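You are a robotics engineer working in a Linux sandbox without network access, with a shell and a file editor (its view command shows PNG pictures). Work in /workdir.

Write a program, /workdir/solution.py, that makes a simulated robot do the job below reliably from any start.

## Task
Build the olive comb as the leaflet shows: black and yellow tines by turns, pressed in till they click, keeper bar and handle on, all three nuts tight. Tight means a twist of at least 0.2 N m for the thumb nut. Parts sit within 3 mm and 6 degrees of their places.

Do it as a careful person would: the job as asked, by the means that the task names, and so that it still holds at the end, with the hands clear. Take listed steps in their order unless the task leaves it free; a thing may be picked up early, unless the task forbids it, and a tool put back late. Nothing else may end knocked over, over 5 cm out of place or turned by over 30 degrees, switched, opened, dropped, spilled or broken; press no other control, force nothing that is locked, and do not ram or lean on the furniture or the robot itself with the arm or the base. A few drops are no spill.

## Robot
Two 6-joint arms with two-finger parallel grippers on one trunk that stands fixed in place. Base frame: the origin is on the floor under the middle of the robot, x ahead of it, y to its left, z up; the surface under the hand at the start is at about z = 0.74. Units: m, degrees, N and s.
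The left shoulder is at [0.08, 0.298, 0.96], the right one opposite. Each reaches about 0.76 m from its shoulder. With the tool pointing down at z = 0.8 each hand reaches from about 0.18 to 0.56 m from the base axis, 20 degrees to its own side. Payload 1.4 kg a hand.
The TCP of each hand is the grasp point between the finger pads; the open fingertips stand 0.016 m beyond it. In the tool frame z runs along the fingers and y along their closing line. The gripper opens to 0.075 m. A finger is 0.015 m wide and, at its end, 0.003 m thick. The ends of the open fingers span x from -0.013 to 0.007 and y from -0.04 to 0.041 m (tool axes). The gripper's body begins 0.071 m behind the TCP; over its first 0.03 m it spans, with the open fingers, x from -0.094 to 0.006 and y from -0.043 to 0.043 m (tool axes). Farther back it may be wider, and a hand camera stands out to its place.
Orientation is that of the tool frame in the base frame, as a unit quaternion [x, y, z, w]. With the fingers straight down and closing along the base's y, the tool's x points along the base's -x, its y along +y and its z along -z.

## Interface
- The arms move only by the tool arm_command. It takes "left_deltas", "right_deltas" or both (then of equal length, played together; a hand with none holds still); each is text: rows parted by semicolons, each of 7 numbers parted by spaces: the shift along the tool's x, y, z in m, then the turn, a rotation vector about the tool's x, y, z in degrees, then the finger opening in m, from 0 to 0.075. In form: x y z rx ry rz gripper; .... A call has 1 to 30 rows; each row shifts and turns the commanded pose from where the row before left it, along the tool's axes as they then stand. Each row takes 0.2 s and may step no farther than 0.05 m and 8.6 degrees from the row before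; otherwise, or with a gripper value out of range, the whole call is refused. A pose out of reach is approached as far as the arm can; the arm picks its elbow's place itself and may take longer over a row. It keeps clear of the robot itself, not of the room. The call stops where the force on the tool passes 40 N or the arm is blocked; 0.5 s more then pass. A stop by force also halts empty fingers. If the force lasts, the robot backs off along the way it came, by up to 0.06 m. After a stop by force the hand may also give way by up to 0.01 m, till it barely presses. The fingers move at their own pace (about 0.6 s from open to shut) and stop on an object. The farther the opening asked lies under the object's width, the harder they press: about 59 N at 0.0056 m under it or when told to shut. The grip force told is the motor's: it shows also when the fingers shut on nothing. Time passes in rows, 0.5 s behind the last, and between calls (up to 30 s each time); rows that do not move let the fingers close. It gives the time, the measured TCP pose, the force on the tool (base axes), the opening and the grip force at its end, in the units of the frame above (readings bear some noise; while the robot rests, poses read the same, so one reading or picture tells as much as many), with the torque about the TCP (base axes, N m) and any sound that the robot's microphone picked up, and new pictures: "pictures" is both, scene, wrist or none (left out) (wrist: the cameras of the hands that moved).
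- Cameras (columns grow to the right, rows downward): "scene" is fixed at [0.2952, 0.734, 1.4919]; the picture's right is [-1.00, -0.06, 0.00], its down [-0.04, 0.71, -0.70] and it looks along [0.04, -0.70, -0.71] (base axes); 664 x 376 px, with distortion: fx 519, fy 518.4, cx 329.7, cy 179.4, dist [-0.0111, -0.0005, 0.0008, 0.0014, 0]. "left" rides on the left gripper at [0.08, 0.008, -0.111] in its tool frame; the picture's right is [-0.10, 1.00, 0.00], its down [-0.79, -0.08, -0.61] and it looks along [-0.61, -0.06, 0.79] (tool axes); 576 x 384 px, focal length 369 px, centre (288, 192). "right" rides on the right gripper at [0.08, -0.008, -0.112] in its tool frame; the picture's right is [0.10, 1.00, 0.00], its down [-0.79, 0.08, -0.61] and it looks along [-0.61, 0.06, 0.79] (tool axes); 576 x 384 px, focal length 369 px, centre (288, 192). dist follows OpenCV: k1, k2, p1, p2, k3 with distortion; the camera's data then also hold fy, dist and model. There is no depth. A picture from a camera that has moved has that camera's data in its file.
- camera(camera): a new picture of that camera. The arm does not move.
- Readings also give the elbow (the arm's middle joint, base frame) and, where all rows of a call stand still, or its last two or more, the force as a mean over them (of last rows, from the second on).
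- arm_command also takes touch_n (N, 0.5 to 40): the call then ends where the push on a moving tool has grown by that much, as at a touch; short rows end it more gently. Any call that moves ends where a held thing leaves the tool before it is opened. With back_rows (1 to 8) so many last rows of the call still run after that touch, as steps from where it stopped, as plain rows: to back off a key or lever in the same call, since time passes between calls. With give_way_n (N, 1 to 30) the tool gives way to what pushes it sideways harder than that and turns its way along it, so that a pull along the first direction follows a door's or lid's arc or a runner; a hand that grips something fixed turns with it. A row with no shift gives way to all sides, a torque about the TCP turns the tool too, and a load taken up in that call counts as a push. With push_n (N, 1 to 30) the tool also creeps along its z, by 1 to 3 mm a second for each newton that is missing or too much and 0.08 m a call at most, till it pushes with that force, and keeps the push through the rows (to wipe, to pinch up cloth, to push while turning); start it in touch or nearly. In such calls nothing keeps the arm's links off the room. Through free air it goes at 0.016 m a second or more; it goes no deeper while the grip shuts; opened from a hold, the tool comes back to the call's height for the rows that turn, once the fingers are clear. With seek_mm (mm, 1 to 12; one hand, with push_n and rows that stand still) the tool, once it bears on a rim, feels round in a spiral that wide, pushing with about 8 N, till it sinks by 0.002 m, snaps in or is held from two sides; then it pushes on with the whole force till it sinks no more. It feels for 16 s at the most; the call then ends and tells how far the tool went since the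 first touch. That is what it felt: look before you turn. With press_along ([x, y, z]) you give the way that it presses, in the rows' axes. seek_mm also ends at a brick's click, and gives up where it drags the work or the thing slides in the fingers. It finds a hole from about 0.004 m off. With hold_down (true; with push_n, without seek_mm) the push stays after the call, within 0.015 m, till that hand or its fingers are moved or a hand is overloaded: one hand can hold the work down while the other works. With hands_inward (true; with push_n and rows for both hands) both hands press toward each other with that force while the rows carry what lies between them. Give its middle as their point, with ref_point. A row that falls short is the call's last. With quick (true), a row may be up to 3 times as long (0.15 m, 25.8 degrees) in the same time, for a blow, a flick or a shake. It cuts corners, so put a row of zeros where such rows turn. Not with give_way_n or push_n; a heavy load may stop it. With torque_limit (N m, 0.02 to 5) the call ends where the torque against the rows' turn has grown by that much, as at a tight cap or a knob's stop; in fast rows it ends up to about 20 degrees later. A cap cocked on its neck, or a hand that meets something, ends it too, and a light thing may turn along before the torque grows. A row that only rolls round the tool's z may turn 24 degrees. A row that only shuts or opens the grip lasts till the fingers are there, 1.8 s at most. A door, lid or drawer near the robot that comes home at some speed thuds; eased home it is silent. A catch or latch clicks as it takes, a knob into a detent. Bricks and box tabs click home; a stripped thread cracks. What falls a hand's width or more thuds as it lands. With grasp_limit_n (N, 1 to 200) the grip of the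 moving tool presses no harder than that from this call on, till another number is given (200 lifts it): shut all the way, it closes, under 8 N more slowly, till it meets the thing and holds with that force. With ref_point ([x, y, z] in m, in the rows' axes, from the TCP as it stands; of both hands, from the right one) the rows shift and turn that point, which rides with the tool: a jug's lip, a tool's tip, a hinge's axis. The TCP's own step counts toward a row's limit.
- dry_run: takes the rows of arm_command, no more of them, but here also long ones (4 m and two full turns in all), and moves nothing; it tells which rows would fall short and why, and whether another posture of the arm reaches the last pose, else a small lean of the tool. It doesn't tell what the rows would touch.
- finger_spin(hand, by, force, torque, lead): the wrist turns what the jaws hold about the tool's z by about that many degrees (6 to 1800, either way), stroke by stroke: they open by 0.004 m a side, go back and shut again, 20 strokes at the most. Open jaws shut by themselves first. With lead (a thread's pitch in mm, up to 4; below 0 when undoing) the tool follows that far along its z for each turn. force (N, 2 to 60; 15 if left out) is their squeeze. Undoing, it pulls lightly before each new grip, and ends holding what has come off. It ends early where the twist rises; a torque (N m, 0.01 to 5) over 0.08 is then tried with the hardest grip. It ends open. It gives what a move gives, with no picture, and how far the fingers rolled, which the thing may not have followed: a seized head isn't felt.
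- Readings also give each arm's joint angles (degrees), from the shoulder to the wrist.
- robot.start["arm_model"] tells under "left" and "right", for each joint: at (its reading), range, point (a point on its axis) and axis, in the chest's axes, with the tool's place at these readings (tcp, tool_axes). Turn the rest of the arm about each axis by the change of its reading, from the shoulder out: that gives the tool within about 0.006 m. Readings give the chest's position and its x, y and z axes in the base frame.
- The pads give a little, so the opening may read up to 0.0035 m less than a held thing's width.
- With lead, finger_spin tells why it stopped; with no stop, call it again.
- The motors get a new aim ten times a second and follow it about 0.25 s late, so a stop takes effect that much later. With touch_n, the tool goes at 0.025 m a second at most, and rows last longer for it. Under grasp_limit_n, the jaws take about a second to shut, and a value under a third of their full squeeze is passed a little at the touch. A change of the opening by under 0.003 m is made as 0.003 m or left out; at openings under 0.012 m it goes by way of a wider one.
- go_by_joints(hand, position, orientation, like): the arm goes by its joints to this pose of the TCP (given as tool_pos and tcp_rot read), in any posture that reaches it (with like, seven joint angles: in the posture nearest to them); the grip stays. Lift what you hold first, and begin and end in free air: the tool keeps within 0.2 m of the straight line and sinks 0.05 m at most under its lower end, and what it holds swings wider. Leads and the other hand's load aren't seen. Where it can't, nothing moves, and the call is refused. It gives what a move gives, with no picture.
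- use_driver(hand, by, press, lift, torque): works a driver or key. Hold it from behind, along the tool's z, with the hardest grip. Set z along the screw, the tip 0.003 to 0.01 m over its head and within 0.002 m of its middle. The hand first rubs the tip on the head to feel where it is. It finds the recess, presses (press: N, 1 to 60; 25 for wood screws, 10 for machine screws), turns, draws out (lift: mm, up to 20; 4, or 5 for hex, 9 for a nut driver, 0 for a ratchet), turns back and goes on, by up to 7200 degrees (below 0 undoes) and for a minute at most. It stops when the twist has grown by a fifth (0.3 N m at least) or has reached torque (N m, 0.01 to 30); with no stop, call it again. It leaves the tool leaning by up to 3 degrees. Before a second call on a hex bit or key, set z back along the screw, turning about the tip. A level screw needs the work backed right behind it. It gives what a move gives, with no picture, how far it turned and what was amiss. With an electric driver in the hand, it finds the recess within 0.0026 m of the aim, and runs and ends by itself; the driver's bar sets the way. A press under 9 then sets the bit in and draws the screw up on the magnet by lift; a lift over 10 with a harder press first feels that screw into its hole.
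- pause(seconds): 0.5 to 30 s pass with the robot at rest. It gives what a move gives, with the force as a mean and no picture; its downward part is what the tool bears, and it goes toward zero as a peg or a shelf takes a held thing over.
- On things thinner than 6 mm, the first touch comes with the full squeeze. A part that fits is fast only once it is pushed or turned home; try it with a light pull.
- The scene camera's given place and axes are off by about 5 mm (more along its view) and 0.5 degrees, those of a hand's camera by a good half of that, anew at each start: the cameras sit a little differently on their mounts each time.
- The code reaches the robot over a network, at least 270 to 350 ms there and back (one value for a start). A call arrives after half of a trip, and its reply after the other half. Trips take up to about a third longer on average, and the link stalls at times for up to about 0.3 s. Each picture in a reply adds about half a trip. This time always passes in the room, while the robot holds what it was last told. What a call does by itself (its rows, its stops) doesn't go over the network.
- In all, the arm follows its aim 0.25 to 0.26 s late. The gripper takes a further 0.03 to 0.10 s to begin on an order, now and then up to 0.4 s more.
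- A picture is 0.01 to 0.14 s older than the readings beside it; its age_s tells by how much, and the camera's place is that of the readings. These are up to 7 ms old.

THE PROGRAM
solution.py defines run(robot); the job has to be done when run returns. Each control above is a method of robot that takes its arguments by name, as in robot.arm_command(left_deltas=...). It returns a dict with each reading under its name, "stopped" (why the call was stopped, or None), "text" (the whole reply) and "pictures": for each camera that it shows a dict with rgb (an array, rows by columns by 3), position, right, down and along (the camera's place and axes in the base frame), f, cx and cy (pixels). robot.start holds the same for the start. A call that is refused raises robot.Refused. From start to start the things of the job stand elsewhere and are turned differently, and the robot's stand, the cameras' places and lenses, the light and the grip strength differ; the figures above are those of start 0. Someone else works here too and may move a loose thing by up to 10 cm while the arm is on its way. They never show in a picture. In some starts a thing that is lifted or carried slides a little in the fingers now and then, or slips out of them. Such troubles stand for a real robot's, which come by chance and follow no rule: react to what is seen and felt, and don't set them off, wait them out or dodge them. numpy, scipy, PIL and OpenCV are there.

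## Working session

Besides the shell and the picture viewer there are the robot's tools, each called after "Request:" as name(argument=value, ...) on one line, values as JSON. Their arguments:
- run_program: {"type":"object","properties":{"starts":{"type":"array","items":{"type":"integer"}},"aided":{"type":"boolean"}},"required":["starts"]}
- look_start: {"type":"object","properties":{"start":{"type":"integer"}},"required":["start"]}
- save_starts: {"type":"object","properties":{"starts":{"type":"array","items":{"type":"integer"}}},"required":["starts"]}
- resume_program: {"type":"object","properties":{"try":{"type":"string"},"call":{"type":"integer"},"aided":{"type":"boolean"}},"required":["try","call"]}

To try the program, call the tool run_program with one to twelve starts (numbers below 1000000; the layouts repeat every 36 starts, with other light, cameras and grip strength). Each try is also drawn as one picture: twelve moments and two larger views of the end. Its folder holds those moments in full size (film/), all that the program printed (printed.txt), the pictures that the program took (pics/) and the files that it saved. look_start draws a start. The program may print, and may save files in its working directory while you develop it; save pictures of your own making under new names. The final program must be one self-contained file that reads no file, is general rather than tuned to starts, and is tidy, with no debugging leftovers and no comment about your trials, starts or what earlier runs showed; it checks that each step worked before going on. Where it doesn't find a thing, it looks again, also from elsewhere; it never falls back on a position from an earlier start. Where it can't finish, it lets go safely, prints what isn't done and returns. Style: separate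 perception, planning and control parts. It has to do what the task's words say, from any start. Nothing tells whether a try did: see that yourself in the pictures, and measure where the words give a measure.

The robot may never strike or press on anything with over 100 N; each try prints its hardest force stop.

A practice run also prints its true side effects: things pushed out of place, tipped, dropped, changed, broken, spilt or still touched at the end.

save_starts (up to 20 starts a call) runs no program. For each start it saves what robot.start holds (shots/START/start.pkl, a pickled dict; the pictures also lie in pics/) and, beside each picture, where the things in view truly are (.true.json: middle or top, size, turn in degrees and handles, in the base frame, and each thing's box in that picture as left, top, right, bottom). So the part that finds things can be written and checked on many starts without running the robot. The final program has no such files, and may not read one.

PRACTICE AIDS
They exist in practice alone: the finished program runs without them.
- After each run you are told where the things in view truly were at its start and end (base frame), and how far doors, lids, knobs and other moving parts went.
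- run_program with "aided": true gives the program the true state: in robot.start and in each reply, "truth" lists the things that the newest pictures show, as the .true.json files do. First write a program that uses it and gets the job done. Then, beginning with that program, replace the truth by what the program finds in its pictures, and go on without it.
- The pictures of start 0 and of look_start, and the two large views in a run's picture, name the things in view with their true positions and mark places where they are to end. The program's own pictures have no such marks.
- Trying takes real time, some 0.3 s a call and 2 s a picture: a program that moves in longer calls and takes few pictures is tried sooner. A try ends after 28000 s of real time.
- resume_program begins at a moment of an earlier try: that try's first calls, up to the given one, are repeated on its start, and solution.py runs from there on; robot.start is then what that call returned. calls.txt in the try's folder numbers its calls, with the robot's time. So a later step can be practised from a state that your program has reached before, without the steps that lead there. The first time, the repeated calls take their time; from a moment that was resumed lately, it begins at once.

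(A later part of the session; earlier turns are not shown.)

```bash
cd /workdir && ls && wc -l src/* && cat dev/x6.py && cat build.py
```

```text
build.py
dev
k0.py
mont.py
pics
runs
shots
solution.py
src
src_v0
start0
tab.py
v
  200 src/a_geometry.py
  293 src/b_shapes.py
  596 src/c_perception.py
  133 src/d_planning.py
  305 src/e_grips.py
  188 src/f_control.py
  412 src/g_job.py
 2127 total
def main(job, rec, label):
    w, a = job.world, job.arms
    seed = int(abs(rec.start['right_tool_pos'][1]) * 1e4); rng = np.random.default_rng(seed); out = []
    for side in SIDES:
        a.park(OTHER[side]); sg = 1 if side == 'left' else -1
        a.travel(side, shift(0.42, sg * 0.25, 1.0) @ leaning(0, 0), alone=False)
        T0 = ARM_BASE[side] @ link_frames(a.aim[side])[-1]
        n = 0
        while n < 130:
            y = sg * rng.uniform(-0.15, 0.55); z = rng.choice([rng.uniform(0.755, 0.85), rng.uniform(0.755, 1.0)])
            lean = rng.uniform(-15, 53) * DEG; hd = bearing(side, np.array([0.3, y])) + rng.uniform(-105, 105) * DEG
            xs = np.arange(0.46, 0.1, -0.008); Ts = np.array([shift(x, y, z) @ leaning(hd, lean) for x in xs])
            q, sp = solve_joints(inverse(ARM_BASE[side]) @ Ts); ok = (sp > 0.005) & ((q > JOINT_LOW) & (q < JOINT_HIGH)).all(1)
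            if ok.sum() < 5: continue
            i0 = ok.argmax(); i1 = i0 + np.r_[ok[i0:], False].argmin(); Ts = Ts[i0:i1]
            Ts = np.concatenate([Ts[:-20:3], Ts[-20:]])[:28]
            seq = [T0, Ts[0]] + list(Ts[1:]); gap = rng.choice([0.036, 0.02, 0.075], p=[.6, .2, .2])
            rows = '; '.join(' '.join('%.5f' % v for v in (*(inverse(p) @ r)[:3, 3], *(rotation_vector(inverse(p) @ r) / DEG), gap)) for p, r in zip(seq, seq[1:]))
            try: t = rec.robot.dry_run(**{side + '_deltas': rows})['text']
            except rec.Refused as e: t = 'REFUSED ' + str(e)
            out.append((side, Ts, gap, t)); n += 1
    pickle.dump(out, open('dry.pkl', 'wb'))
# build.py [final | devmain [run snaplabel]]
import glob,sys,pickle,zlib,base64
s=''.join(open(f).read() for f in sorted(glob.glob('/workdir/src/*.py'))).rstrip()+'\n'
open('/workdir/dev/sol.py','w').write(s)
if len(sys.argv)>1:
    if sys.argv[1]!='final':
        snap=label=None;n=0
        if len(sys.argv)>2:
            label=sys.argv[3];n,b=pickle.load(open(glob.glob(f'/workdir/runs/{sys.argv[2]}/snaps.pkl')[0],'rb'))[label];snap=base64.b64encode(b).decode();print('resume at call',n)
        s+=open('/workdir/dev/rec.py').read()+open(f'/workdir/dev/{sys.argv[1]}.py').read()+f'\nSNAP_LABEL={label!r}\nSNAP={snap!r}\nSNAP_BASE={n}\n'
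    compile(s,'s','exec')
    open('/workdir/solution.py','w').write(s)
```

```bash
cd /workdir && cat src/a_geometry.py src/b_shapes.py
```

```text
"""Build the olive comb: yellow tines, black tines, keeper bar, two nuts, handle, last nut.

The file has five parts.
  Models      poses, the arm's kinematics and the shapes of the parts
  Perception  fits the shapes to the pictures, and calibrates the arms as it does so
  Planning    grasps, places on the table and collision-free paths
  Control     rows for the arms, with the joints' friction taken out
  Job         the leaflet's steps, each of them checked
Poses are 4 x 4 matrices. Lengths are metres, but the drawings of the shapes are in millimetres.
"""
import contextlib
import copy
import functools
import itertools
from dataclasses import dataclass

import cv2
import numpy as np
from scipy.ndimage import gaussian_filter1d
from scipy.spatial import cKDTree
from scipy.spatial.transform import Rotation

MM = 1e-3
DEG = np.pi / 180
TABLE_Z = 0.74
SIDES = ("left", "right")
OTHER = {"left": "right", "right": "left"}


class Trouble(Exception):
    """A step did not work out."""


class Lost(Trouble):
    """A thing is not where it was taken to be."""

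    def __init__(self, name):
        super().__init__(f"the {name} is not where it was")
        self.name = name


# =============================================================================================
# Models: poses
# =============================================================================================

def pose(rotation=np.eye(3), position=(0, 0, 0)):
    out = np.eye(4)
    out[:3, :3], out[:3, 3] = rotation, position
    return out


def shift(x=0.0, y=0.0, z=0.0):
    return pose(position=(x, y, z))


def turn(x=0.0, y=0.0, z=0.0):
    """The pose that a rotation vector stands for."""
    return pose(cv2.Rodrigues(np.array([x, y, z], float))[0])


def nudge(six):
    """The pose of a shift and a rotation vector."""
    return shift(*six[:3]) @ turn(*six[3:])


def rotation_vector(frame):
    return Rotation.from_matrix(frame[..., :3, :3]).as_rotvec()


def inverse(frame):
    return np.linalg.inv(frame)


def apply(frame, points):
    """Points (n x 3) as one pose, or each of a stack of poses, moves them."""
    return points @ np.swapaxes(frame[..., :3, :3], -1, -2) + frame[..., None, :3, 3]


def length(vectors):
    return np.linalg.norm(vectors, axis=-1)


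def unit(vectors):
    return vectors / np.maximum(length(vectors), 1e-12)[..., None]


def wrap(angle, period=2 * np.pi):
    return (angle + period / 2) % period - period / 2


def on_table(x, y, yaw):
    """One pose, or a stack of poses, flat on the table."""
    x, y, yaw = np.broadcast_arrays(x, y, yaw)
    out = np.zeros(x.shape + (4, 4)) + shift(z=TABLE_Z)
    out[..., 0, 0] = out[..., 1, 1] = np.cos(yaw)
    out[..., 1, 0], out[..., 0, 1] = np.sin(yaw), -np.sin(yaw)
    out[..., 0, 3], out[..., 1, 3] = x, y
    return out


def yaw_of(frame):
    return np.arctan2(frame[..., 1, 0], frame[..., 0, 0])


def tilt_of(frame):
    return np.arccos(np.clip(frame[..., 2, 2], -1, 1))


def between(start, end, shares):
    """Poses along the straight way from one pose to another."""
    spin = rotation_vector(inverse(start) @ end)
    way = end[:3, 3] - start[:3, 3]
    return np.array([shift(*(way * s)) @ start @ turn(*(spin * s)) for s in shares])


def hinge_twists(points, axes):
    """The twists (6 x n: velocity at the origin, spin) of unit turns about lines."""
    return np.c_[np.cross(points, axes), axes].T


def frame_twists(frame):
    """The twists (6 x 6) of unit shifts along, and unit turns about, a frame's axes."""
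    shifts = np.vstack([frame[:3, :3], np.zeros((3, 3))])
    return np.hstack([shifts, hinge_twists(frame[:3, 3], frame[:3, :3].T)])


def from_axes(axes, position):
    """The pose with the proper rotation that is nearest to three rounded axes."""
    u, _, vt = np.linalg.svd(np.transpose(axes))
    return pose(u @ vt, position)


# =============================================================================================
# Models: the arm
# =============================================================================================

ARM_BASE = {"left": shift(0.06, 0.3, 0.96), "right": shift(0.06, -0.3, 0.96)}
READING_SIGNS = {"left": np.array([-1, 1, 1, 1, 1, 1]), "right": np.array([1, 1, 1, 1, -1, -1])}
READING_ZEROS = np.array([0, 0, 90, 90, 90, 0])
JOINT_LOW = np.array([-120, -60, -88, -178, -88, -118]) * DEG
JOINT_HIGH = np.array([120, 118, 85, -2, 88, 118]) * DEG
JOINT_AXES = np.array([[0, 0, 1], [0, 1, 0], [0, 1, 0], [0, 1, 0], [1, 0, 0], [0, 0, 1.0]])
LINKS = np.array([[0, 0, 0], [20, 0, 0], [0, 0, 264], [245, 0, 60], [0, 0, -74], [0, 0, 0]]) * MM
FINGERS_DOWN = turn(y=np.pi)
WRIST_TO_TOOL = FINGERS_DOWN @ shift(0.044, 0, 0.1663)
CAMERA_MOUNT = {
    "left": from_axes([[-0.0974, 0.9953, 0], [-0.7872, -0.077, -0.6119], [-0.609, -0.0597, 0.791]],
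                      (0.0802, 0.0081, -0.1118)),
    "right": from_axes([[0.0974, 0.9953, 0], [-0.7872, 0.077, -0.6119], [-0.609, 0.0597, 0.791]],
                       (0.0802, -0.0081, -0.1118)),
}


def link_frames(joints):
    """The frames after each joint, and then the tool's, from the arm's base."""
    frames = [np.eye(4)]
    for link, axis, angle in zip(LINKS, JOINT_AXES, joints):
        frames.append(frames[-1] @ pose(cv2.Rodrigues(axis * angle)[0], link))
    return np.array(frames[1:] + [frames[-1] @ WRIST_TO_TOOL])


def joint_twists(frames):
    axes = np.einsum("nij,nj->ni", frames[:6, :3, :3], JOINT_AXES)
    return hinge_twists(frames[:6, :3, 3], axes)


def solve_joints(tools):
    """Joint angles for tool poses (from the arm's base), and the reach that is left over."""
    wrist = tools @ inverse(WRIST_TO_TOOL)
    x, y, z = np.moveaxis(wrist[..., :3, 3], -1, 0)
    swing = np.arctan2(y, x)
    rest = on_table(0, 0, -swing)[..., :3, :3] @ wrist[..., :3, :3]
    pitch = np.arctan2(rest[..., 0, 2], rest[..., 2, 2])
    sway = -np.arcsin(np.clip(rest[..., 1, 2], -1, 1))
    roll = np.arctan2(rest[..., 1, 0], rest[..., 1, 1])
    ahead = np.hypot(x, y) - LINKS[1, 0] - LINKS[4, 2] * np.sin(pitch)
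    up = z - LINKS[4, 2] * np.cos(pitch)
    upper, fore, span = length(LINKS[2]), length(LINKS[3]), np.hypot(ahead, up)
    bend = np.arccos(np.clip((span**2 - upper**2 - fore**2) / (2 * upper * fore), -1, 1))
    shoulder = np.arctan2(ahead, up) - np.arctan2(fore * np.sin(bend), upper + fore * np.cos(bend))
    elbow = bend - np.arctan2(LINKS[3, 0], LINKS[3, 2])
    joints = np.stack([swing, shoulder, elbow, pitch - shoulder - elbow, sway, roll], -1)
    return joints, upper + fore - span


def sag_loads(joints):
    """Roughly the torques (N m) of the arm's own weight on shoulder and elbow."""
    shoulder, elbow = joints[..., 1], joints[..., 2]
    on_elbow = 4.2 * np.cos(shoulder + elbow - 0.24)
    return np.stack([7.2 * np.sin(shoulder) + on_elbow, on_elbow], -1)


def leaning(heading, lean, cant=0.0):
    """The tool's orientation when it points down, and ahead by `lean` towards `heading`.

    The closing line stays level, unless `cant` turns the tool about its own x axis.
    """
    return turn(z=heading) @ turn(y=-lean) @ FINGERS_DOWN @ turn(x=cant)


# =============================================================================================
# Models: the shapes of the parts
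# =============================================================================================

ORANGE, GREEN, YELLOW, BLACK, METAL, WOOD, REDDISH, BRIGHT, DARK, CREASE = range(10)
PLAIN = -1                      # hides what lies behind it, but its own edges are not used

SOCKET_TOP = 24 * MM
SOCKET_X = np.arange(-5, 6) * 20 * MM
RACK_TOP = 16 * MM
TINE_PEG = 11 * MM              # a tine's origin is under its collar, above the peg
TINE_HEIGHT = {BLACK: 88 * MM, YELLOW: 66 * MM}
RACK_SLOTS = {BLACK: [shift((i - 2.5) * 36 * MM, 24 * MM, RACK_TOP) for i in range(6)],
              YELLOW: [shift((i - 2) * 36 * MM, -24 * MM, RACK_TOP) for i in range(5)]}
BAR_SEAT = shift(z=28 * MM)
HANDLE_HOLE = 68 * MM           # from the handle's middle, along its y
HANDLE_SEAT = shift(y=-62 * MM - HANDLE_HOLE)
NUT_WIDTH = 27 * MM
NUT_LOBES = 0.6 * MM            # by which its rim is not round
PITCH = 1 * MM


@dataclass(frozen=True)
class Stud:
    """A stud in the head's frame: its place, its top and the face that its nut bears on."""
    x: float
    y: float
    top: float
    seat: float


BAR_STUDS = (Stud(143 * MM, 0, 53 * MM, 40 * MM), Stud(-143 * MM, 0, 53 * MM, 40 * MM))
HANDLE_STUD = Stud(0, -62 * MM, 31.5 * MM, 19 * MM)


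class Solid:
    """A convex body between two polygons that have as many corners."""

    def __init__(self, low, high, look):
        low, high = np.array(low, float) * MM, np.array(high, float) * MM
        n = len(low)
        this = np.arange(n)
        after = (this + 1) % n
        self.look = look
        self.corners = np.vstack([low, high])
        self.middle = self.corners.mean(0)
        normals = np.vstack([np.cross(high[after] - low, high - low[after]),
                             np.cross(low, low[after]).sum(0), np.cross(high, high[after]).sum(0)])
        faces = np.vstack([(low + low[after] + high + high[after]) / 4, low.mean(0), high.mean(0)])
        self.normals = unit(normals) * np.sign(((faces - self.middle) * normals).sum(1))[:, None]
        self.offsets = (self.normals * faces).sum(1)
        self.starts = np.vstack([low, low, high])
        self.ends = np.vstack([high, low[after], high[after]])
        self.face_a = self.normals[np.tile(this, 3)]
        self.face_b = self.normals[np.r_[(this - 1) % n, [n] * n, [n + 1] * n]]


class Loop:
    """A closed line on a face; `look` says how its inside differs from its outside."""

    def __init__(self, points, look, facing=1):
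        self.look = look
        self.starts = np.array(points, float) * MM
        self.ends = np.roll(self.starts, -1, 0)
        self.middle = self.starts.mean(0)
        self.face_a = np.tile([0.0, 0.0, facing], (len(self.starts), 1))
        self.face_b = -self.face_a


class Shape:
    """Solids and loops, and probes: points that should (+) or should not (-) show a colour.

    Edges under the height `shaded` are lost in the thing's own shadow.
    """

    def __init__(self, solids, loops=(), probes=(), shaded=-np.inf):
        parts = [*solids, *loops]
        counts = [len(part.starts) for part in parts]
        self.solids = solids
        self.probes = [(np.array(points, float) * MM, look, w) for points, look, w in probes]
        self.starts = np.vstack([part.starts for part in parts])
        self.ends = np.vstack([part.ends for part in parts])
        self.face_a = np.vstack([part.face_a for part in parts])
        self.face_b = np.vstack([part.face_b for part in parts])
        self.middles = np.repeat([part.middle for part in parts], counts, 0)
        self.looks = np.repeat([part.look for part in parts], counts)
        self.looks[np.maximum(self.starts, self.ends)[:, 2] < shaded * MM] = PLAIN
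        self.is_loop = np.repeat([isinstance(part, Loop) for part in parts], counts)
        self.corners = np.vstack([solid.corners for solid in solids])
        self.normals = np.vstack([solid.normals for solid in solids])
        self.offsets = np.concatenate([solid.offsets for solid in solids])
        self.first_faces = np.cumsum([0] + [len(solid.offsets) for solid in solids[:-1]])
        self.solid_looks = np.array([solid.look for solid in solids])
        self.centre = (self.corners.min(0) + self.corners.max(0)) / 2
        self.radius = length(self.corners - self.centre).max()

    def cloud(self):
        """Points along all edges and just under all faces, a few millimetres apart."""
        edges = [np.linspace(a, b, int(length(b - a) / (5 * MM)) + 2)
                 for a, b in zip(self.starts, self.ends)]
        lattice = np.array(grid(*(np.arange(high - 0.1 * MM, low, -10 * MM) for low, high
                                  in zip(self.corners.min(0), self.corners.max(0)))))
        skin = lattice[abs(self.distance(lattice) + 4 * MM) < 4 * MM]
        return thinned(np.vstack([self.corners, *edges, skin]), 4 * MM)

    def distance(self, points):
        """How far points lie outside the shape, at least; below zero inside it."""
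        beyond = points @ self.normals.T - self.offsets
        return np.maximum.reduceat(beyond, self.first_faces, -1).min(-1)

    def cast(self, eye, points):
        """The share of the way from the eye to each point at which it meets the shape, and the
        look of what it meets."""
        shares, looks = np.full(len(points), np.inf), np.full(len(points), PLAIN)
        near = length(np.cross(unit(points - eye), self.centre - eye)) < self.radius
        if near.any():
            slope = (points[near] - eye) @ self.normals.T + 1e-15
            crossing = (self.offsets - self.normals @ eye) / slope
            enter = np.maximum.reduceat(np.where(slope < 0, crossing, 0), self.first_faces, 1)
            leave = np.minimum.reduceat(np.where(slope > 0, crossing, 9), self.first_faces, 1)
            enter[enter >= leave] = np.inf
            shares[near], looks[near] = enter.min(1), self.solid_looks[enter.argmin(1)]
        return shares, looks

    def outline(self, eye, spacing):
        """Points on silhouettes and facing loops, an angle apart: places, outward ways, edges."""
        sight = eye - self.starts
        front_a, front_b = (sight * self.face_a).sum(1) > 0, (sight * self.face_b).sum(1) > 0
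        edges = np.flatnonzero((front_a != front_b) & (self.looks != PLAIN)
                               & (front_a | ~self.is_loop))
        angles = length(unit(sight[edges]) - unit(eye - self.ends[edges]))
        passed = np.r_[0, np.cumsum(angles)]
        marks = np.arange(spacing / 2, passed[-1], spacing)
        index = np.searchsorted(passed, marks) - 1
        edges, share = edges[index], (marks - passed[index]) / angles[index]
        along = self.ends[edges] - self.starts[edges]
        points = self.starts[edges] + share[:, None] * along
        outward = unit(np.cross(along, points - eye))
        outward *= np.sign(((points - self.middles[edges]) * outward).sum(1))[:, None]
        return points, outward, edges


def thinned(points, spacing):
    return points[np.unique(np.floor(points / spacing), axis=0, return_index=True)[1]]


def level(corners, z):
    return [(x, y, z) for x, y in corners]


def rectangle(x0, x1, y0, y1, z):
    return level([(x0, y0), (x1, y0), (x1, y1), (x0, y1)], z)


def circle(x, y, z, radius):
    angles = np.arange(12) * 30 * DEG
    radius = radius * 1.015         # as wide, on average, as the true circle
    return level(zip(x + radius * np.cos(angles), y + radius * np.sin(angles)), z)


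def box(x0, x1, y0, y1, z0, z1, look=PLAIN):
    return Solid(rectangle(x0, x1, y0, y1, z0), rectangle(x0, x1, y0, y1, z1), look)


def cone(x, y, z0, z1, r0, r1, look=PLAIN):
    return Solid(circle(x, y, z0, r0), circle(x, y, z1, r1), look)


def grid(xs, ys, zs):
    return list(itertools.product(xs, ys, zs))


def head_shape():
    """The origin is on the table under the middle socket; the neck points along -y."""
    web = [(-50.6, -17), (50.6, -17), (16, -60), (-16, -60)]
    solids = [box(-159.3, 159.3, -17, 17, 0.8, 11.2, ORANGE),
              box(-16, 16, -85.8, -17, 0.8, 7, ORANGE),
              Solid(level(web, 0.8), level(web, 5.7), ORANGE)]
    loops = []
    for s in (1, -1):
        solids += [box(s * 127.4, s * 158.5, -12.4, 12.4, 11, 27.7, ORANGE),
                   box(s * 11, s * 16, -85.8, -17, 7, 16, ORANGE)]
        loops += [Loop(rectangle(s * 127.4, s * 158.5, -12.4, 12.4, 27.7), CREASE),
                  Loop(rectangle(s * 11, s * 16, -85.8, -19, 16), CREASE)]
    for stud in (*BAR_STUDS, HANDLE_STUD):
        solids.append(cone(stud.x / MM, stud.y / MM, 7, stud.top / MM, 3, 3))
    for x in SOCKET_X / MM:
        solids.append(cone(x, 0, 11, 24, 9.1, 9.1, ORANGE))
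        loops += [Loop(circle(x, 0, 24, 9.1), CREASE), Loop(circle(x, 0, 22.4, 4.1), DARK)]
    along = np.linspace(-150, 150, 11)
    inside = grid(along, (-9, 9), [8]) + grid((-11, 11), (-30, -45, -60, -76), [7])
    around = (grid(along, [36], [8]) + grid((-150, -110, -70, 70, 110, 150), [-36], [8])
              + grid((-178, 178), (-9, 9), [8]) + grid((-34, 34), [-76], [7]))
    return Shape(solids, loops, [(inside, ORANGE, 1), (around, ORANGE, -1)])


def rack_shape():
    inside = grid(np.linspace(-100, 100, 6), (-38, 0, 38), [16])
    around = grid((-90, -30, 30, 90), (-68, 68), [8]) + grid((-130, 130), (-30, 0, 30), [8])
    return Shape([box(-112, 112, -48, 48, 0, 16)],
                 [Loop(rectangle(-112.1, 112.1, -48.1, 48.1, 16), CREASE)],
                 [(inside, WOOD, 1), (around, WOOD, -1)])


def tine_shape(colour):
    top = TINE_HEIGHT[colour] / MM
    solids = [cone(0, 0, -TINE_PEG / MM, 0, 3.8, 3.8, colour), cone(0, 0, 0, 4.3, 7.6, 7.6, colour),
              cone(0, 0, 4.3, top - 22, 4.7, 4.7, colour),
              cone(0, 0, top - 22, top, 4.7, 2.3, colour)]
    return Shape(solids, [], [(grid([0], [0], np.linspace(3, top - 10, 6)), colour, 0.25)])


def bar_shape():
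    holes = [(x, 6) for x in SOCKET_X / MM] + [(stud.x / MM, 3.7) for stud in BAR_STUDS]
    loops = [Loop(rectangle(-160, 160, -12, 12, 12), BRIGHT)]
    loops += [Loop(circle(x, 0, 12, radius), DARK) for x, radius in holes]
    inside = (grid((-154, -132, -116, 116, 132, 154), (-5, 5), [12])
              + grid(range(-90, 91, 20), (-7, 7), [12]))
    around = grid(np.linspace(-150, 150, 9), (-28, 28), [8]) + grid((-172, 172), (-6, 0, 6), [10])
    return Shape([box(-160, 160, -12, 12, 0, 12)], loops,
                 [(inside, METAL, 1), (around, METAL, -1)])


def handle_shape():
    section = [(-8.7, -13), (8.7, -13), (13, -8.7), (13, 8.7), (8.7, 13), (-8.7, 13), (-13, 8.7),
               (-13, -8.7)]
    rings = [[(x * size, y, 13 + z * size) for x, z in section]
             for y, size in ((-92, 0.68), (-87.7, 1), (33.7, 1), (38, 0.68))]
    grip = [Solid(a, b, WOOD) for a, b in itertools.pairwise(rings)]
    loops = [Loop(rectangle(-10, 10, 38, 92, 19.1), BRIGHT),
             Loop(circle(0, HANDLE_HOLE / MM, 19.1, 3.55), DARK)]
    along = np.linspace(-82, 28, 6)
    around = grid((-29, 29), along, [13]) + grid((-5, 5), (-110, 56), [13])
    return Shape([*grip, box(-10, 10, 36, 92, 7, 19.1)], loops,
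                 [(grid((-5, 5), along, [13]), WOOD, 0.7), (around, WOOD, -0.9),
                  (grid((-4, 4), (48, 58, 82), [19]), METAL, 0.3),
                  (grid((-24, 24), (58, 82), [13]), METAL, -0.3)], shaded=8)


def nut_shape():
    return Shape([cone(0, 0, 0, 4.7, 6, 6), cone(0, 0, 4.7, 17, 13.1, 13.1, GREEN)],
                 [Loop(circle(0, 0, 17, 3.1), DARK)],
                 [(circle(0, 0, 12, 8), GREEN, 1), (circle(0, 0, 11, 25), GREEN, -2)])


def leaflet_shape():
    """A sheet that leans on its stand, known by the three rows of combs that are drawn on it."""
    def strokes(middles):
        return [(x + along, -96.5 + 0.451 * (up - 0.2 * along), 0.892 * (up - 0.2 * along))
                for x, up in middles for along in (-36, -12, 12, 36)]

    drawn = [(0, 216), (133, 216), (-133, 120), (0, 120), (133, 120), (-133, 46), (0, 46)]
    blank = [(x, up + 24) for x, up in drawn] + [(x, up - 28) for x, up in drawn]
    return Shape([Solid(rectangle(-210, 210, -96.5, 96.5, 0), rectangle(-210, 210, 35, 40, 265),
                        PLAIN)], [],
                 [(strokes([(-133, 216)]), ORANGE, 0.4), (strokes(drawn), REDDISH, 0.6),
                  (strokes(blank), REDDISH, -0.6)])


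@functools.lru_cache(maxsize=None)
def hand_shape(gap_mm, stroke_mm=0):
    """Fingers, gripper body, wrist motor and camera, in the tool's frame.

    With a stroke, the fingers fill all the room that they pass through as they open by that much.
    """
    camera = [[(x, y, z) for x, z in ((89, -105), (102, -122), (85, -136), (71, -118))]
              for y in (-20, 20)]
    solids = [box(-94, 6, -43, 43, -101, -70), cone(-44, 0, -240, -101, 36, 36),
              Solid(*camera, PLAIN), box(-10, 80, -12, 12, -130, -114)]
    sections = [(16, -6.5, 3), (-12, -28, 7.5), (-40, -54, 19), (-56, -88, 25), (-70, -88, 28)]
    for s in (1, -1):
        rings = [rectangle(back, 6.3, s * gap_mm / 2, s * ((gap_mm + stroke_mm) / 2 + thick), z)
                 for z, back, thick in sections]
        solids += [Solid(a, b, PLAIN) for a, b in itertools.pairwise(rings)]
    return Shape(solids)


# A finger's outline as its own camera sees it, from the outer flank over the tip to the back edge;
# y counts from the pad.
FINGER_OUTLINE = np.array([[6.47, 24.6, -54], [6.08, 7.47, -11.91], [6.2, 2.55, 15.32],
                           [4.77, 0.26, 15.9], [-7.64, -0.37, 12.4], [-47.34, 1.99, -32.43]]) * MM

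TINES = {f"{word} tine {i + 1}": colour for word, colour in (("yellow", YELLOW), ("black", BLACK))
         for i in range(len(RACK_SLOTS[colour]))}
NUTS = ("nut 1", "nut 2", "nut 3")
SHAPES = {"head": head_shape(), "rack": rack_shape(), "bar": bar_shape(), "handle": handle_shape(),
          "leaflet": leaflet_shape(), **{name: nut_shape() for name in NUTS},
          **{name: tine_shape(colour) for name, colour in TINES.items()}}
LYING = {name: shift(z=7.5 * MM) @ turn(y=np.pi / 2 + 4.5 * MM / TINE_HEIGHT[TINES[name]])
         if name in TINES else np.eye(4) for name in SHAPES}     # how each thing rests on the table
```

```bash
cd /workdir && sed -i 's/shift(0.42, sg \* 0.25, 1.0)/shift(0.35, sg * 0.3, 0.97)/' dev/x6.py && python build.py x6 && cat src/c_perception.py | head -330
```

```text
# =============================================================================================
# Perception: pictures
# =============================================================================================

def ramp(values, low, high):
    return np.clip((values - low) / (high - low), 0, 1)


def sample(image, pixels):
    """The image at a two-dimensional array of pixel places."""
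    pixels = pixels.astype(np.float32)
    return cv2.remap(image, pixels[..., 0], pixels[..., 1], cv2.INTER_LINEAR,
                     borderMode=cv2.BORDER_REPLICATE)


class View:
    """One picture, with a map for each look and a mask of what the camera's own hand hides."""

    def __init__(self, camera, picture):
        self.camera = camera
        self.focal = np.array([picture["f"], picture.get("fy", picture["f"])])
        self.centre = np.array([picture["cx"], picture["cy"]]) - 0.5
        rgb = np.asarray(picture["rgb"], np.float32)
        if picture.get("dist") is not None:
            lens = np.c_[np.diag([*self.focal, 1])[:, :2], [*self.centre, 1]]
            rgb = cv2.undistort(rgb, lens, np.asarray(picture["dist"], float))
        self.rgb = cv2.GaussianBlur(rgb, (0, 0), 0.6)
        self.hidden = np.zeros(rgb.shape[:2], np.uint8)
        self.eye = self.colour = self.maps = None

    def pixels(self, points):
        """Where points, given in the camera's frame, show."""
        return points[..., :2] / np.maximum(points[..., 2:], 1e-3) * self.focal + self.centre

    def lookup(self, image, pixels, outside=0):
        """The image at the nearest pixels, and `outside` near and beyond its rim."""
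        size = np.array(image.shape[1::-1])
        inside = ((pixels > 2) & (pixels < size - 3)).all(-1)
        index = np.clip(pixels + 0.5, 0, size - 1).astype(int)
        return np.where(inside, image[index[..., 1], index[..., 0]], outside)

    def shows(self, pixels):
        return self.lookup(self.hidden, pixels, 1) == 0

    def hide_fingers(self, mount, gap):
        outline = np.vstack([[0.006, 0.033, -0.075], FINGER_OUTLINE, [-0.075, 0.002, -0.065]])
        mask = np.zeros_like(self.hidden)
        for s in (1, -1):
            finger = apply(inverse(mount), (outline + [0, gap / 2, 0]) * [1, s, 1])
            cv2.fillPoly(mask, [self.pixels(finger).round().astype(np.int32)], 1)
        mask[int(0.78 * len(mask)):] = 1
        self.hidden = cv2.dilate(mask, np.ones((7, 7), np.uint8))

    def classify(self, eye):
        """Balance the colours on the table's top, and work out the map of each look."""
        self.eye = eye
        spots = np.array(grid(np.arange(0.3, 0.75, 0.01), np.arange(-0.55, 0.45, 0.01), [TABLE_Z]))
        pixels = self.pixels(apply(inverse(eye), spots))
        pixels = pixels[self.shows(pixels)].astype(int)
        seen = self.rgb[pixels[:, 1], pixels[:, 0]]
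        if len(seen) < 100:
            seen = self.rgb[::6, ::6].reshape(-1, 3)
        pale = (seen.max(1) > 85) & (seen.max(1) < 248) & (seen.min(1) > 0.5 * seen.max(1))
        self.colour = self.rgb / np.maximum(np.median(seen[pale] if pale.any() else seen, 0), 1)
        red, green, blue = cv2.split(self.colour)
        total, top = red + green + blue + 0.15, self.colour.max(2)
        redness, yellowness = (red - green) / total, (green - blue) / total
        self.maps = {
            ORANGE: ramp(redness, 0.08, 0.28),
            GREEN: ramp(-redness, 0.03, 0.17),
            YELLOW: ramp(yellowness, 0.14, 0.3) * ramp(redness, 0.2, 0.12),
            BLACK: ramp(top, 0.75, 0.3),
            METAL: ramp(-yellowness, 0.01, 0.04) * ramp(top, 0.6, 0.85),
            WOOD: ramp(redness + yellowness, 0.02, 0.12) * ramp(redness, 0.22, 0.14),
            REDDISH: ramp(redness, 0.03, 0.11),
            BRIGHT: ramp(blue, 0, 2),
            DARK: ramp(top, 1.5, 0),
            CREASE: total / 3,
        }

    def find_edges(self, pixels, normals, looks, reach):
        """How far along its normal each expected edge shows, and whether it does at all."""
        steps = np.arange(-reach.max() - 2, reach.max() + 2.01, 0.5)
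        lines = pixels[:, None] + normals[:, None] * steps[:, None]
        profile = np.zeros(lines.shape[:2])
        for look in np.unique(looks):
            profile[looks == look] = sample(self.maps[look], lines[looks == look])
        fall = -7 * gaussian_filter1d(profile, 2, axis=1, order=1, mode="nearest")
        fall[looks == CREASE] = abs(fall[looks == CREASE])
        fall *= ((fall >= np.roll(fall, 1, 1)) & (fall > np.roll(fall, -1, 1))
                 & (abs(steps) <= reach[:, None]) & self.shows(lines))
        best = (fall / (1 + (steps / reach[:, None])**2)).argmax(1)
        found = fall[np.arange(len(best)), best] > 0.15

        fine = np.arange(-2.5, 2.51, 0.25)
        places = steps[best][:, None] + fine
        colours = sample(self.colour, pixels[:, None] + normals[:, None] * places[..., None])
        contrast = colours[:, -3:].mean(1) - colours[:, :3].mean(1)
        slope = np.clip(np.diff((colours * contrast[:, None]).sum(2), axis=1), 0, None)**2 + 1e-12
        return (slope * (places[:, 1:] - 0.125)).sum(1) / slope.sum(1), found

    def colour_score(self, probes, poses):
        """How well the colours agree with a thing's probes, for each of its possible poses."""
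        in_camera = (inverse(self.eye) @ poses).astype(np.float32)
        score = np.zeros(len(poses))
        for points, look, weight in probes:
            pixels = self.pixels(apply(in_camera, points.astype(np.float32)))
            doubt = 0.3 if weight > 0 else 0.1
            image = np.where(self.hidden, doubt, self.maps[look])
            score += weight * self.lookup(image, pixels, doubt).mean(1)
        return score / sum(weight for _, _, weight in probes if weight > 0)


def fit_mount(side, shots):
    """The camera's pose on its hand, from the outline of the fingers in (view, gap) pairs."""
    counts = [14, 8, 3, 5, 14]
    piece = np.repeat(np.arange(len(counts)), counts)
    share = np.concatenate([(np.arange(n) + 1.5) / (n + 2) for n in counts])[:, None]
    greys = [view.rgb.mean(2) for view, _ in shots]

    def outline(error, view, gap):
        to_camera = inverse(CAMERA_MOUNT[side] @ nudge(error))
        pixels, normals = [], []
        for s in (1, -1):
            corners = view.pixels(apply(to_camera, (FINGER_OUTLINE + [0, gap / 2, 0]) * [1, s, 1]))
            along = np.diff(corners, axis=0)[piece]
            pixels.append(corners[piece] + share * along)
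            normals.append(s * unit(along[:, ::-1] * [-1, 1]))
        return np.vstack(pixels), np.vstack(normals)

    def contrast(error):
        total = 0.0
        for (view, gap), grey in zip(shots, greys):
            pixels, normals = outline(error, view, gap)
            inside, outside = sample(grey, np.array([pixels - 3 * normals, pixels + 3 * normals]))
            total += np.clip(outside - inside, -50, 50).sum()
        return total

    across = np.arange(-7, 7.1, 1.0)
    error = max((np.r_[np.array(offset) * MM, 0, 0, 0]
                 for offset in grid(across, across, range(-9, 10, 3))), key=contrast)
    prior = np.diag(1 / np.array([4 * MM] * 3 + [0.25 * DEG] * 3)**2)
    for reach in (6, 5, 4, 3, 3, 3):
        steps = np.arange(-reach, reach + 0.01, 0.25)
        stiffness, pull = prior.copy(), -prior @ error
        for (view, gap), grey in zip(shots, greys):
            pixels, normals = outline(error, view, gap)
            rise = np.diff(sample(grey, pixels[:, None] + normals[:, None] * steps[:, None]))
            crest = np.clip(rise - rise.max(1, keepdims=True) / 2, 0, None) + 1e-9
            miss = crest @ (steps[1:] - 0.125) / crest.sum(1)
            weight = (rise.max(1) > 3) / (1 + (4 * miss / reach)**2)**2
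            slopes = np.array([((outline(error + step, view, gap)[0] - pixels) * normals).sum(1)
                               for step in np.eye(6) * 1e-5]) / 1e-5
            stiffness += (slopes * weight) @ slopes.T
            pull += (slopes * weight) @ miss
        error = error + np.linalg.solve(stiffness, pull)
    return CAMERA_MOUNT[side] @ nudge(error)


# =============================================================================================
# Perception: what is where
# =============================================================================================

def spread(across, up, tilt, yaw):
    """Standard deviations of a pose, given in millimetres and degrees."""
    return np.array([across * MM, across * MM, up * MM, tilt * DEG, tilt * DEG, yaw * DEG])


# What an arm's readings may be off by: its base, its joints' zeros, its sag, its tool, a rest that
# holds only near the present posture, and the play in its first joint.
BASE, ZEROS, SAG, TOOL, LOCAL, PLAY = (slice(a, b) for a, b
                                       in itertools.pairwise((0, 6, 12, 14, 20, 26, 27)))
ARM_SPREAD = np.r_[spread(12, 6, 1, 0.3), np.array([0.5, 1, 1, 3.5, 2.5, 3, 0.1, 0.1]) * DEG,
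                   spread(1.5, 1.5, 0.3, 0.3), spread(0.7, 0.7, 0.15, 0.15), 0.09 * DEG]
BACKLASH = 0.08 * DEG


@dataclass
class Edges:
    """Expected edge points, each in the frame of the thing that owns it."""
    owners: np.ndarray
    points: np.ndarray
    outward: np.ndarray
    looks: np.ndarray
    slack: np.ndarray           # pixels by which the true edge may differ from its drawing


@dataclass
class Match:
    """How many of a thing's edge points were in view, and how many of them showed."""
    expected: int = 0
    shown: int = 0

    def __add__(self, other):
        return Match(self.expected + other.expected, self.shown + other.shown)

    @property
    def share(self):
        return self.shown / max(self.expected, 1)


class World:
    """A Kalman filter over the poses of the things and the errors of arms and cameras.

    A thing's pose counts from its parent: a hand, another thing, or None for the room.
    """

    def __init__(self, scene_picture):
        self.parent, self.place, self.block = {}, {}, {}
        self.errors = {side: np.zeros(len(ARM_SPREAD)) for side in SIDES}
        self.mount = dict(CAMERA_MOUNT)
        self.joints, self.gap = {}, {}
        self.table = None       # two corners of the part of the table that things were seen on
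        size = 0
        for name in (*SIDES, "scene", *SHAPES):
            self.block[name] = size + np.arange(len(ARM_SPREAD) if name in SIDES else 6)
            size += len(self.block[name])
        self.covariance = np.zeros((size, size))
        for side in SIDES:
            self.loosen(side, ARM_SPREAD)
        axes = [scene_picture[key] for key in ("right", "down", "along")]
        self.put("scene", from_axes(axes, scene_picture["position"]), spread(5, 10, 0.5, 0.5))

    def fork(self):
        """A copy to try things on."""
        return copy.deepcopy(self)

    def adopt(self, other):
        self.__dict__.update(other.fork().__dict__)

    # ---- things

    def things(self):
        return [name for name in SHAPES if name in self.place]

    def loose_parts(self):
        """The parts that lie about, and have still to go onto the head."""
        return [name for name in self.things()
                if self.parent[name] is None and name not in ("head", "rack", "leaflet")]

    def family(self, name):
        """The thing, or hand, and all that rides on it."""
        riders = [other for other in self.things() if self.parent[other] == name]
        return [name] + [member for rider in riders for member in self.family(rider)]

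    def put(self, name, place, deviations=np.zeros(6), parent=None):
        self.parent[name], self.place[name] = parent, place
        self.covariance[self.block[name]] = self.covariance[:, self.block[name]] = 0
        self.loosen(name, deviations)

    def loosen(self, name, deviations):
        block = self.block[name]
        self.covariance[block, block] += deviations**2

    def loosen_about(self, name, frame, deviations):
        """Allow for shifts along, and turns about, the axes of a frame in the room."""
        slopes = np.linalg.solve(frame_twists(self.pose(name)), frame_twists(frame)) * deviations
        self.covariance[np.ix_(self.block[name], self.block[name])] += slopes @ slopes.T

    def jostle(self, name, deviations):
        """Allow for shifts and turns of a thing on the table."""
        self.loosen_about(name, shift(*self.pose(name)[:3, 3]),
                          deviations * [1, 1, 1, 1, 1, name not in NUTS])

    def clasp(self, name, side, hold, deviations):
        """Let a thing ride in a hand, whose pads centre it and square it to their faces."""
        off = self.relative(name, side) @ hold
        in_hand = shift(off[0, 3], 0, off[2, 3]) @ turn(y=rotation_vector(off)[1]) @ inverse(hold)
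        self.put(name, in_hand, parent=side)
        self.loosen_about(name, self.pose(side), deviations)

    def held(self, side):
        """The thing in a hand, or None."""
        return next((name for name in self.things() if self.parent[name] == side), None)

    def forget(self, name):
        for member in self.family(name):
            self.place.pop(member, None)
            self.parent.pop(member, None)

    def pose(self, name):
        """The pose of a thing, or of a hand's tool, in the room."""
        if name is None:
            return np.eye(4)
        if name in SIDES:
            return self.arm_frames(name, self.joints[name])[-1]
        return self.pose(self.parent[name]) @ self.place[name]

    def relative(self, name, frame):
        return inverse(self.pose(frame)) @ self.pose(name)

    def shape(self, name):
        return hand_shape(round(self.gap[name] / MM)) if name in SIDES else SHAPES[name]

    def eye(self, camera):
        return self.pose(camera) @ self.mount.get(camera, np.eye(4))

    # ---- arms

    def read_arm(self, side, joints, gap):
        """Take an arm's new reading; the farther it has moved, the less its local errors hold."""
        moved = joints - self.joints.get(side, joints)
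        self.joints[side], self.gap[side] = joints, gap
        self.fade(side, LOCAL, 0.98 * np.exp(-length(moved) / 0.6), 0)
        self.fade(side, PLAY, np.exp(-abs(moved[0]) / (3 * BACKLASH)),
                  -BACKLASH * np.sign(moved[0]))

    def fade(self, side, part, keep, towards):
        block = self.block[side][part]
        self.errors[side][part] = keep * self.errors[side][part] + (1 - keep) * towards
        self.covariance[block] *= keep
        self.covariance[:, block] *= keep
        self.covariance[block, block] += (1 - keep**2) * ARM_SPREAD[part]**2

    def joint_errors(self, side, joints):
        out = np.zeros_like(joints) + self.errors[side][ZEROS]
        out[..., :1] += self.errors[side][PLAY]
        out[..., 1:3] += self.errors[side][SAG] * sag_loads(joints)
        return out

    def arm_frames(self, side, joints):
        """Where the links and the tool truly are when the joints read like this."""
        errors = self.errors[side]
        frames = link_frames(joints + self.joint_errors(side, joints))
        frames[-1] = frames[-1] @ nudge(errors[TOOL] + errors[LOCAL])
        return ARM_BASE[side] @ nudge(errors[BASE]) @ frames

    def joints_for(self, side, tools):
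        """The readings at which the tool truly has these poses, and the reach left over."""
        errors = self.errors[side]
```

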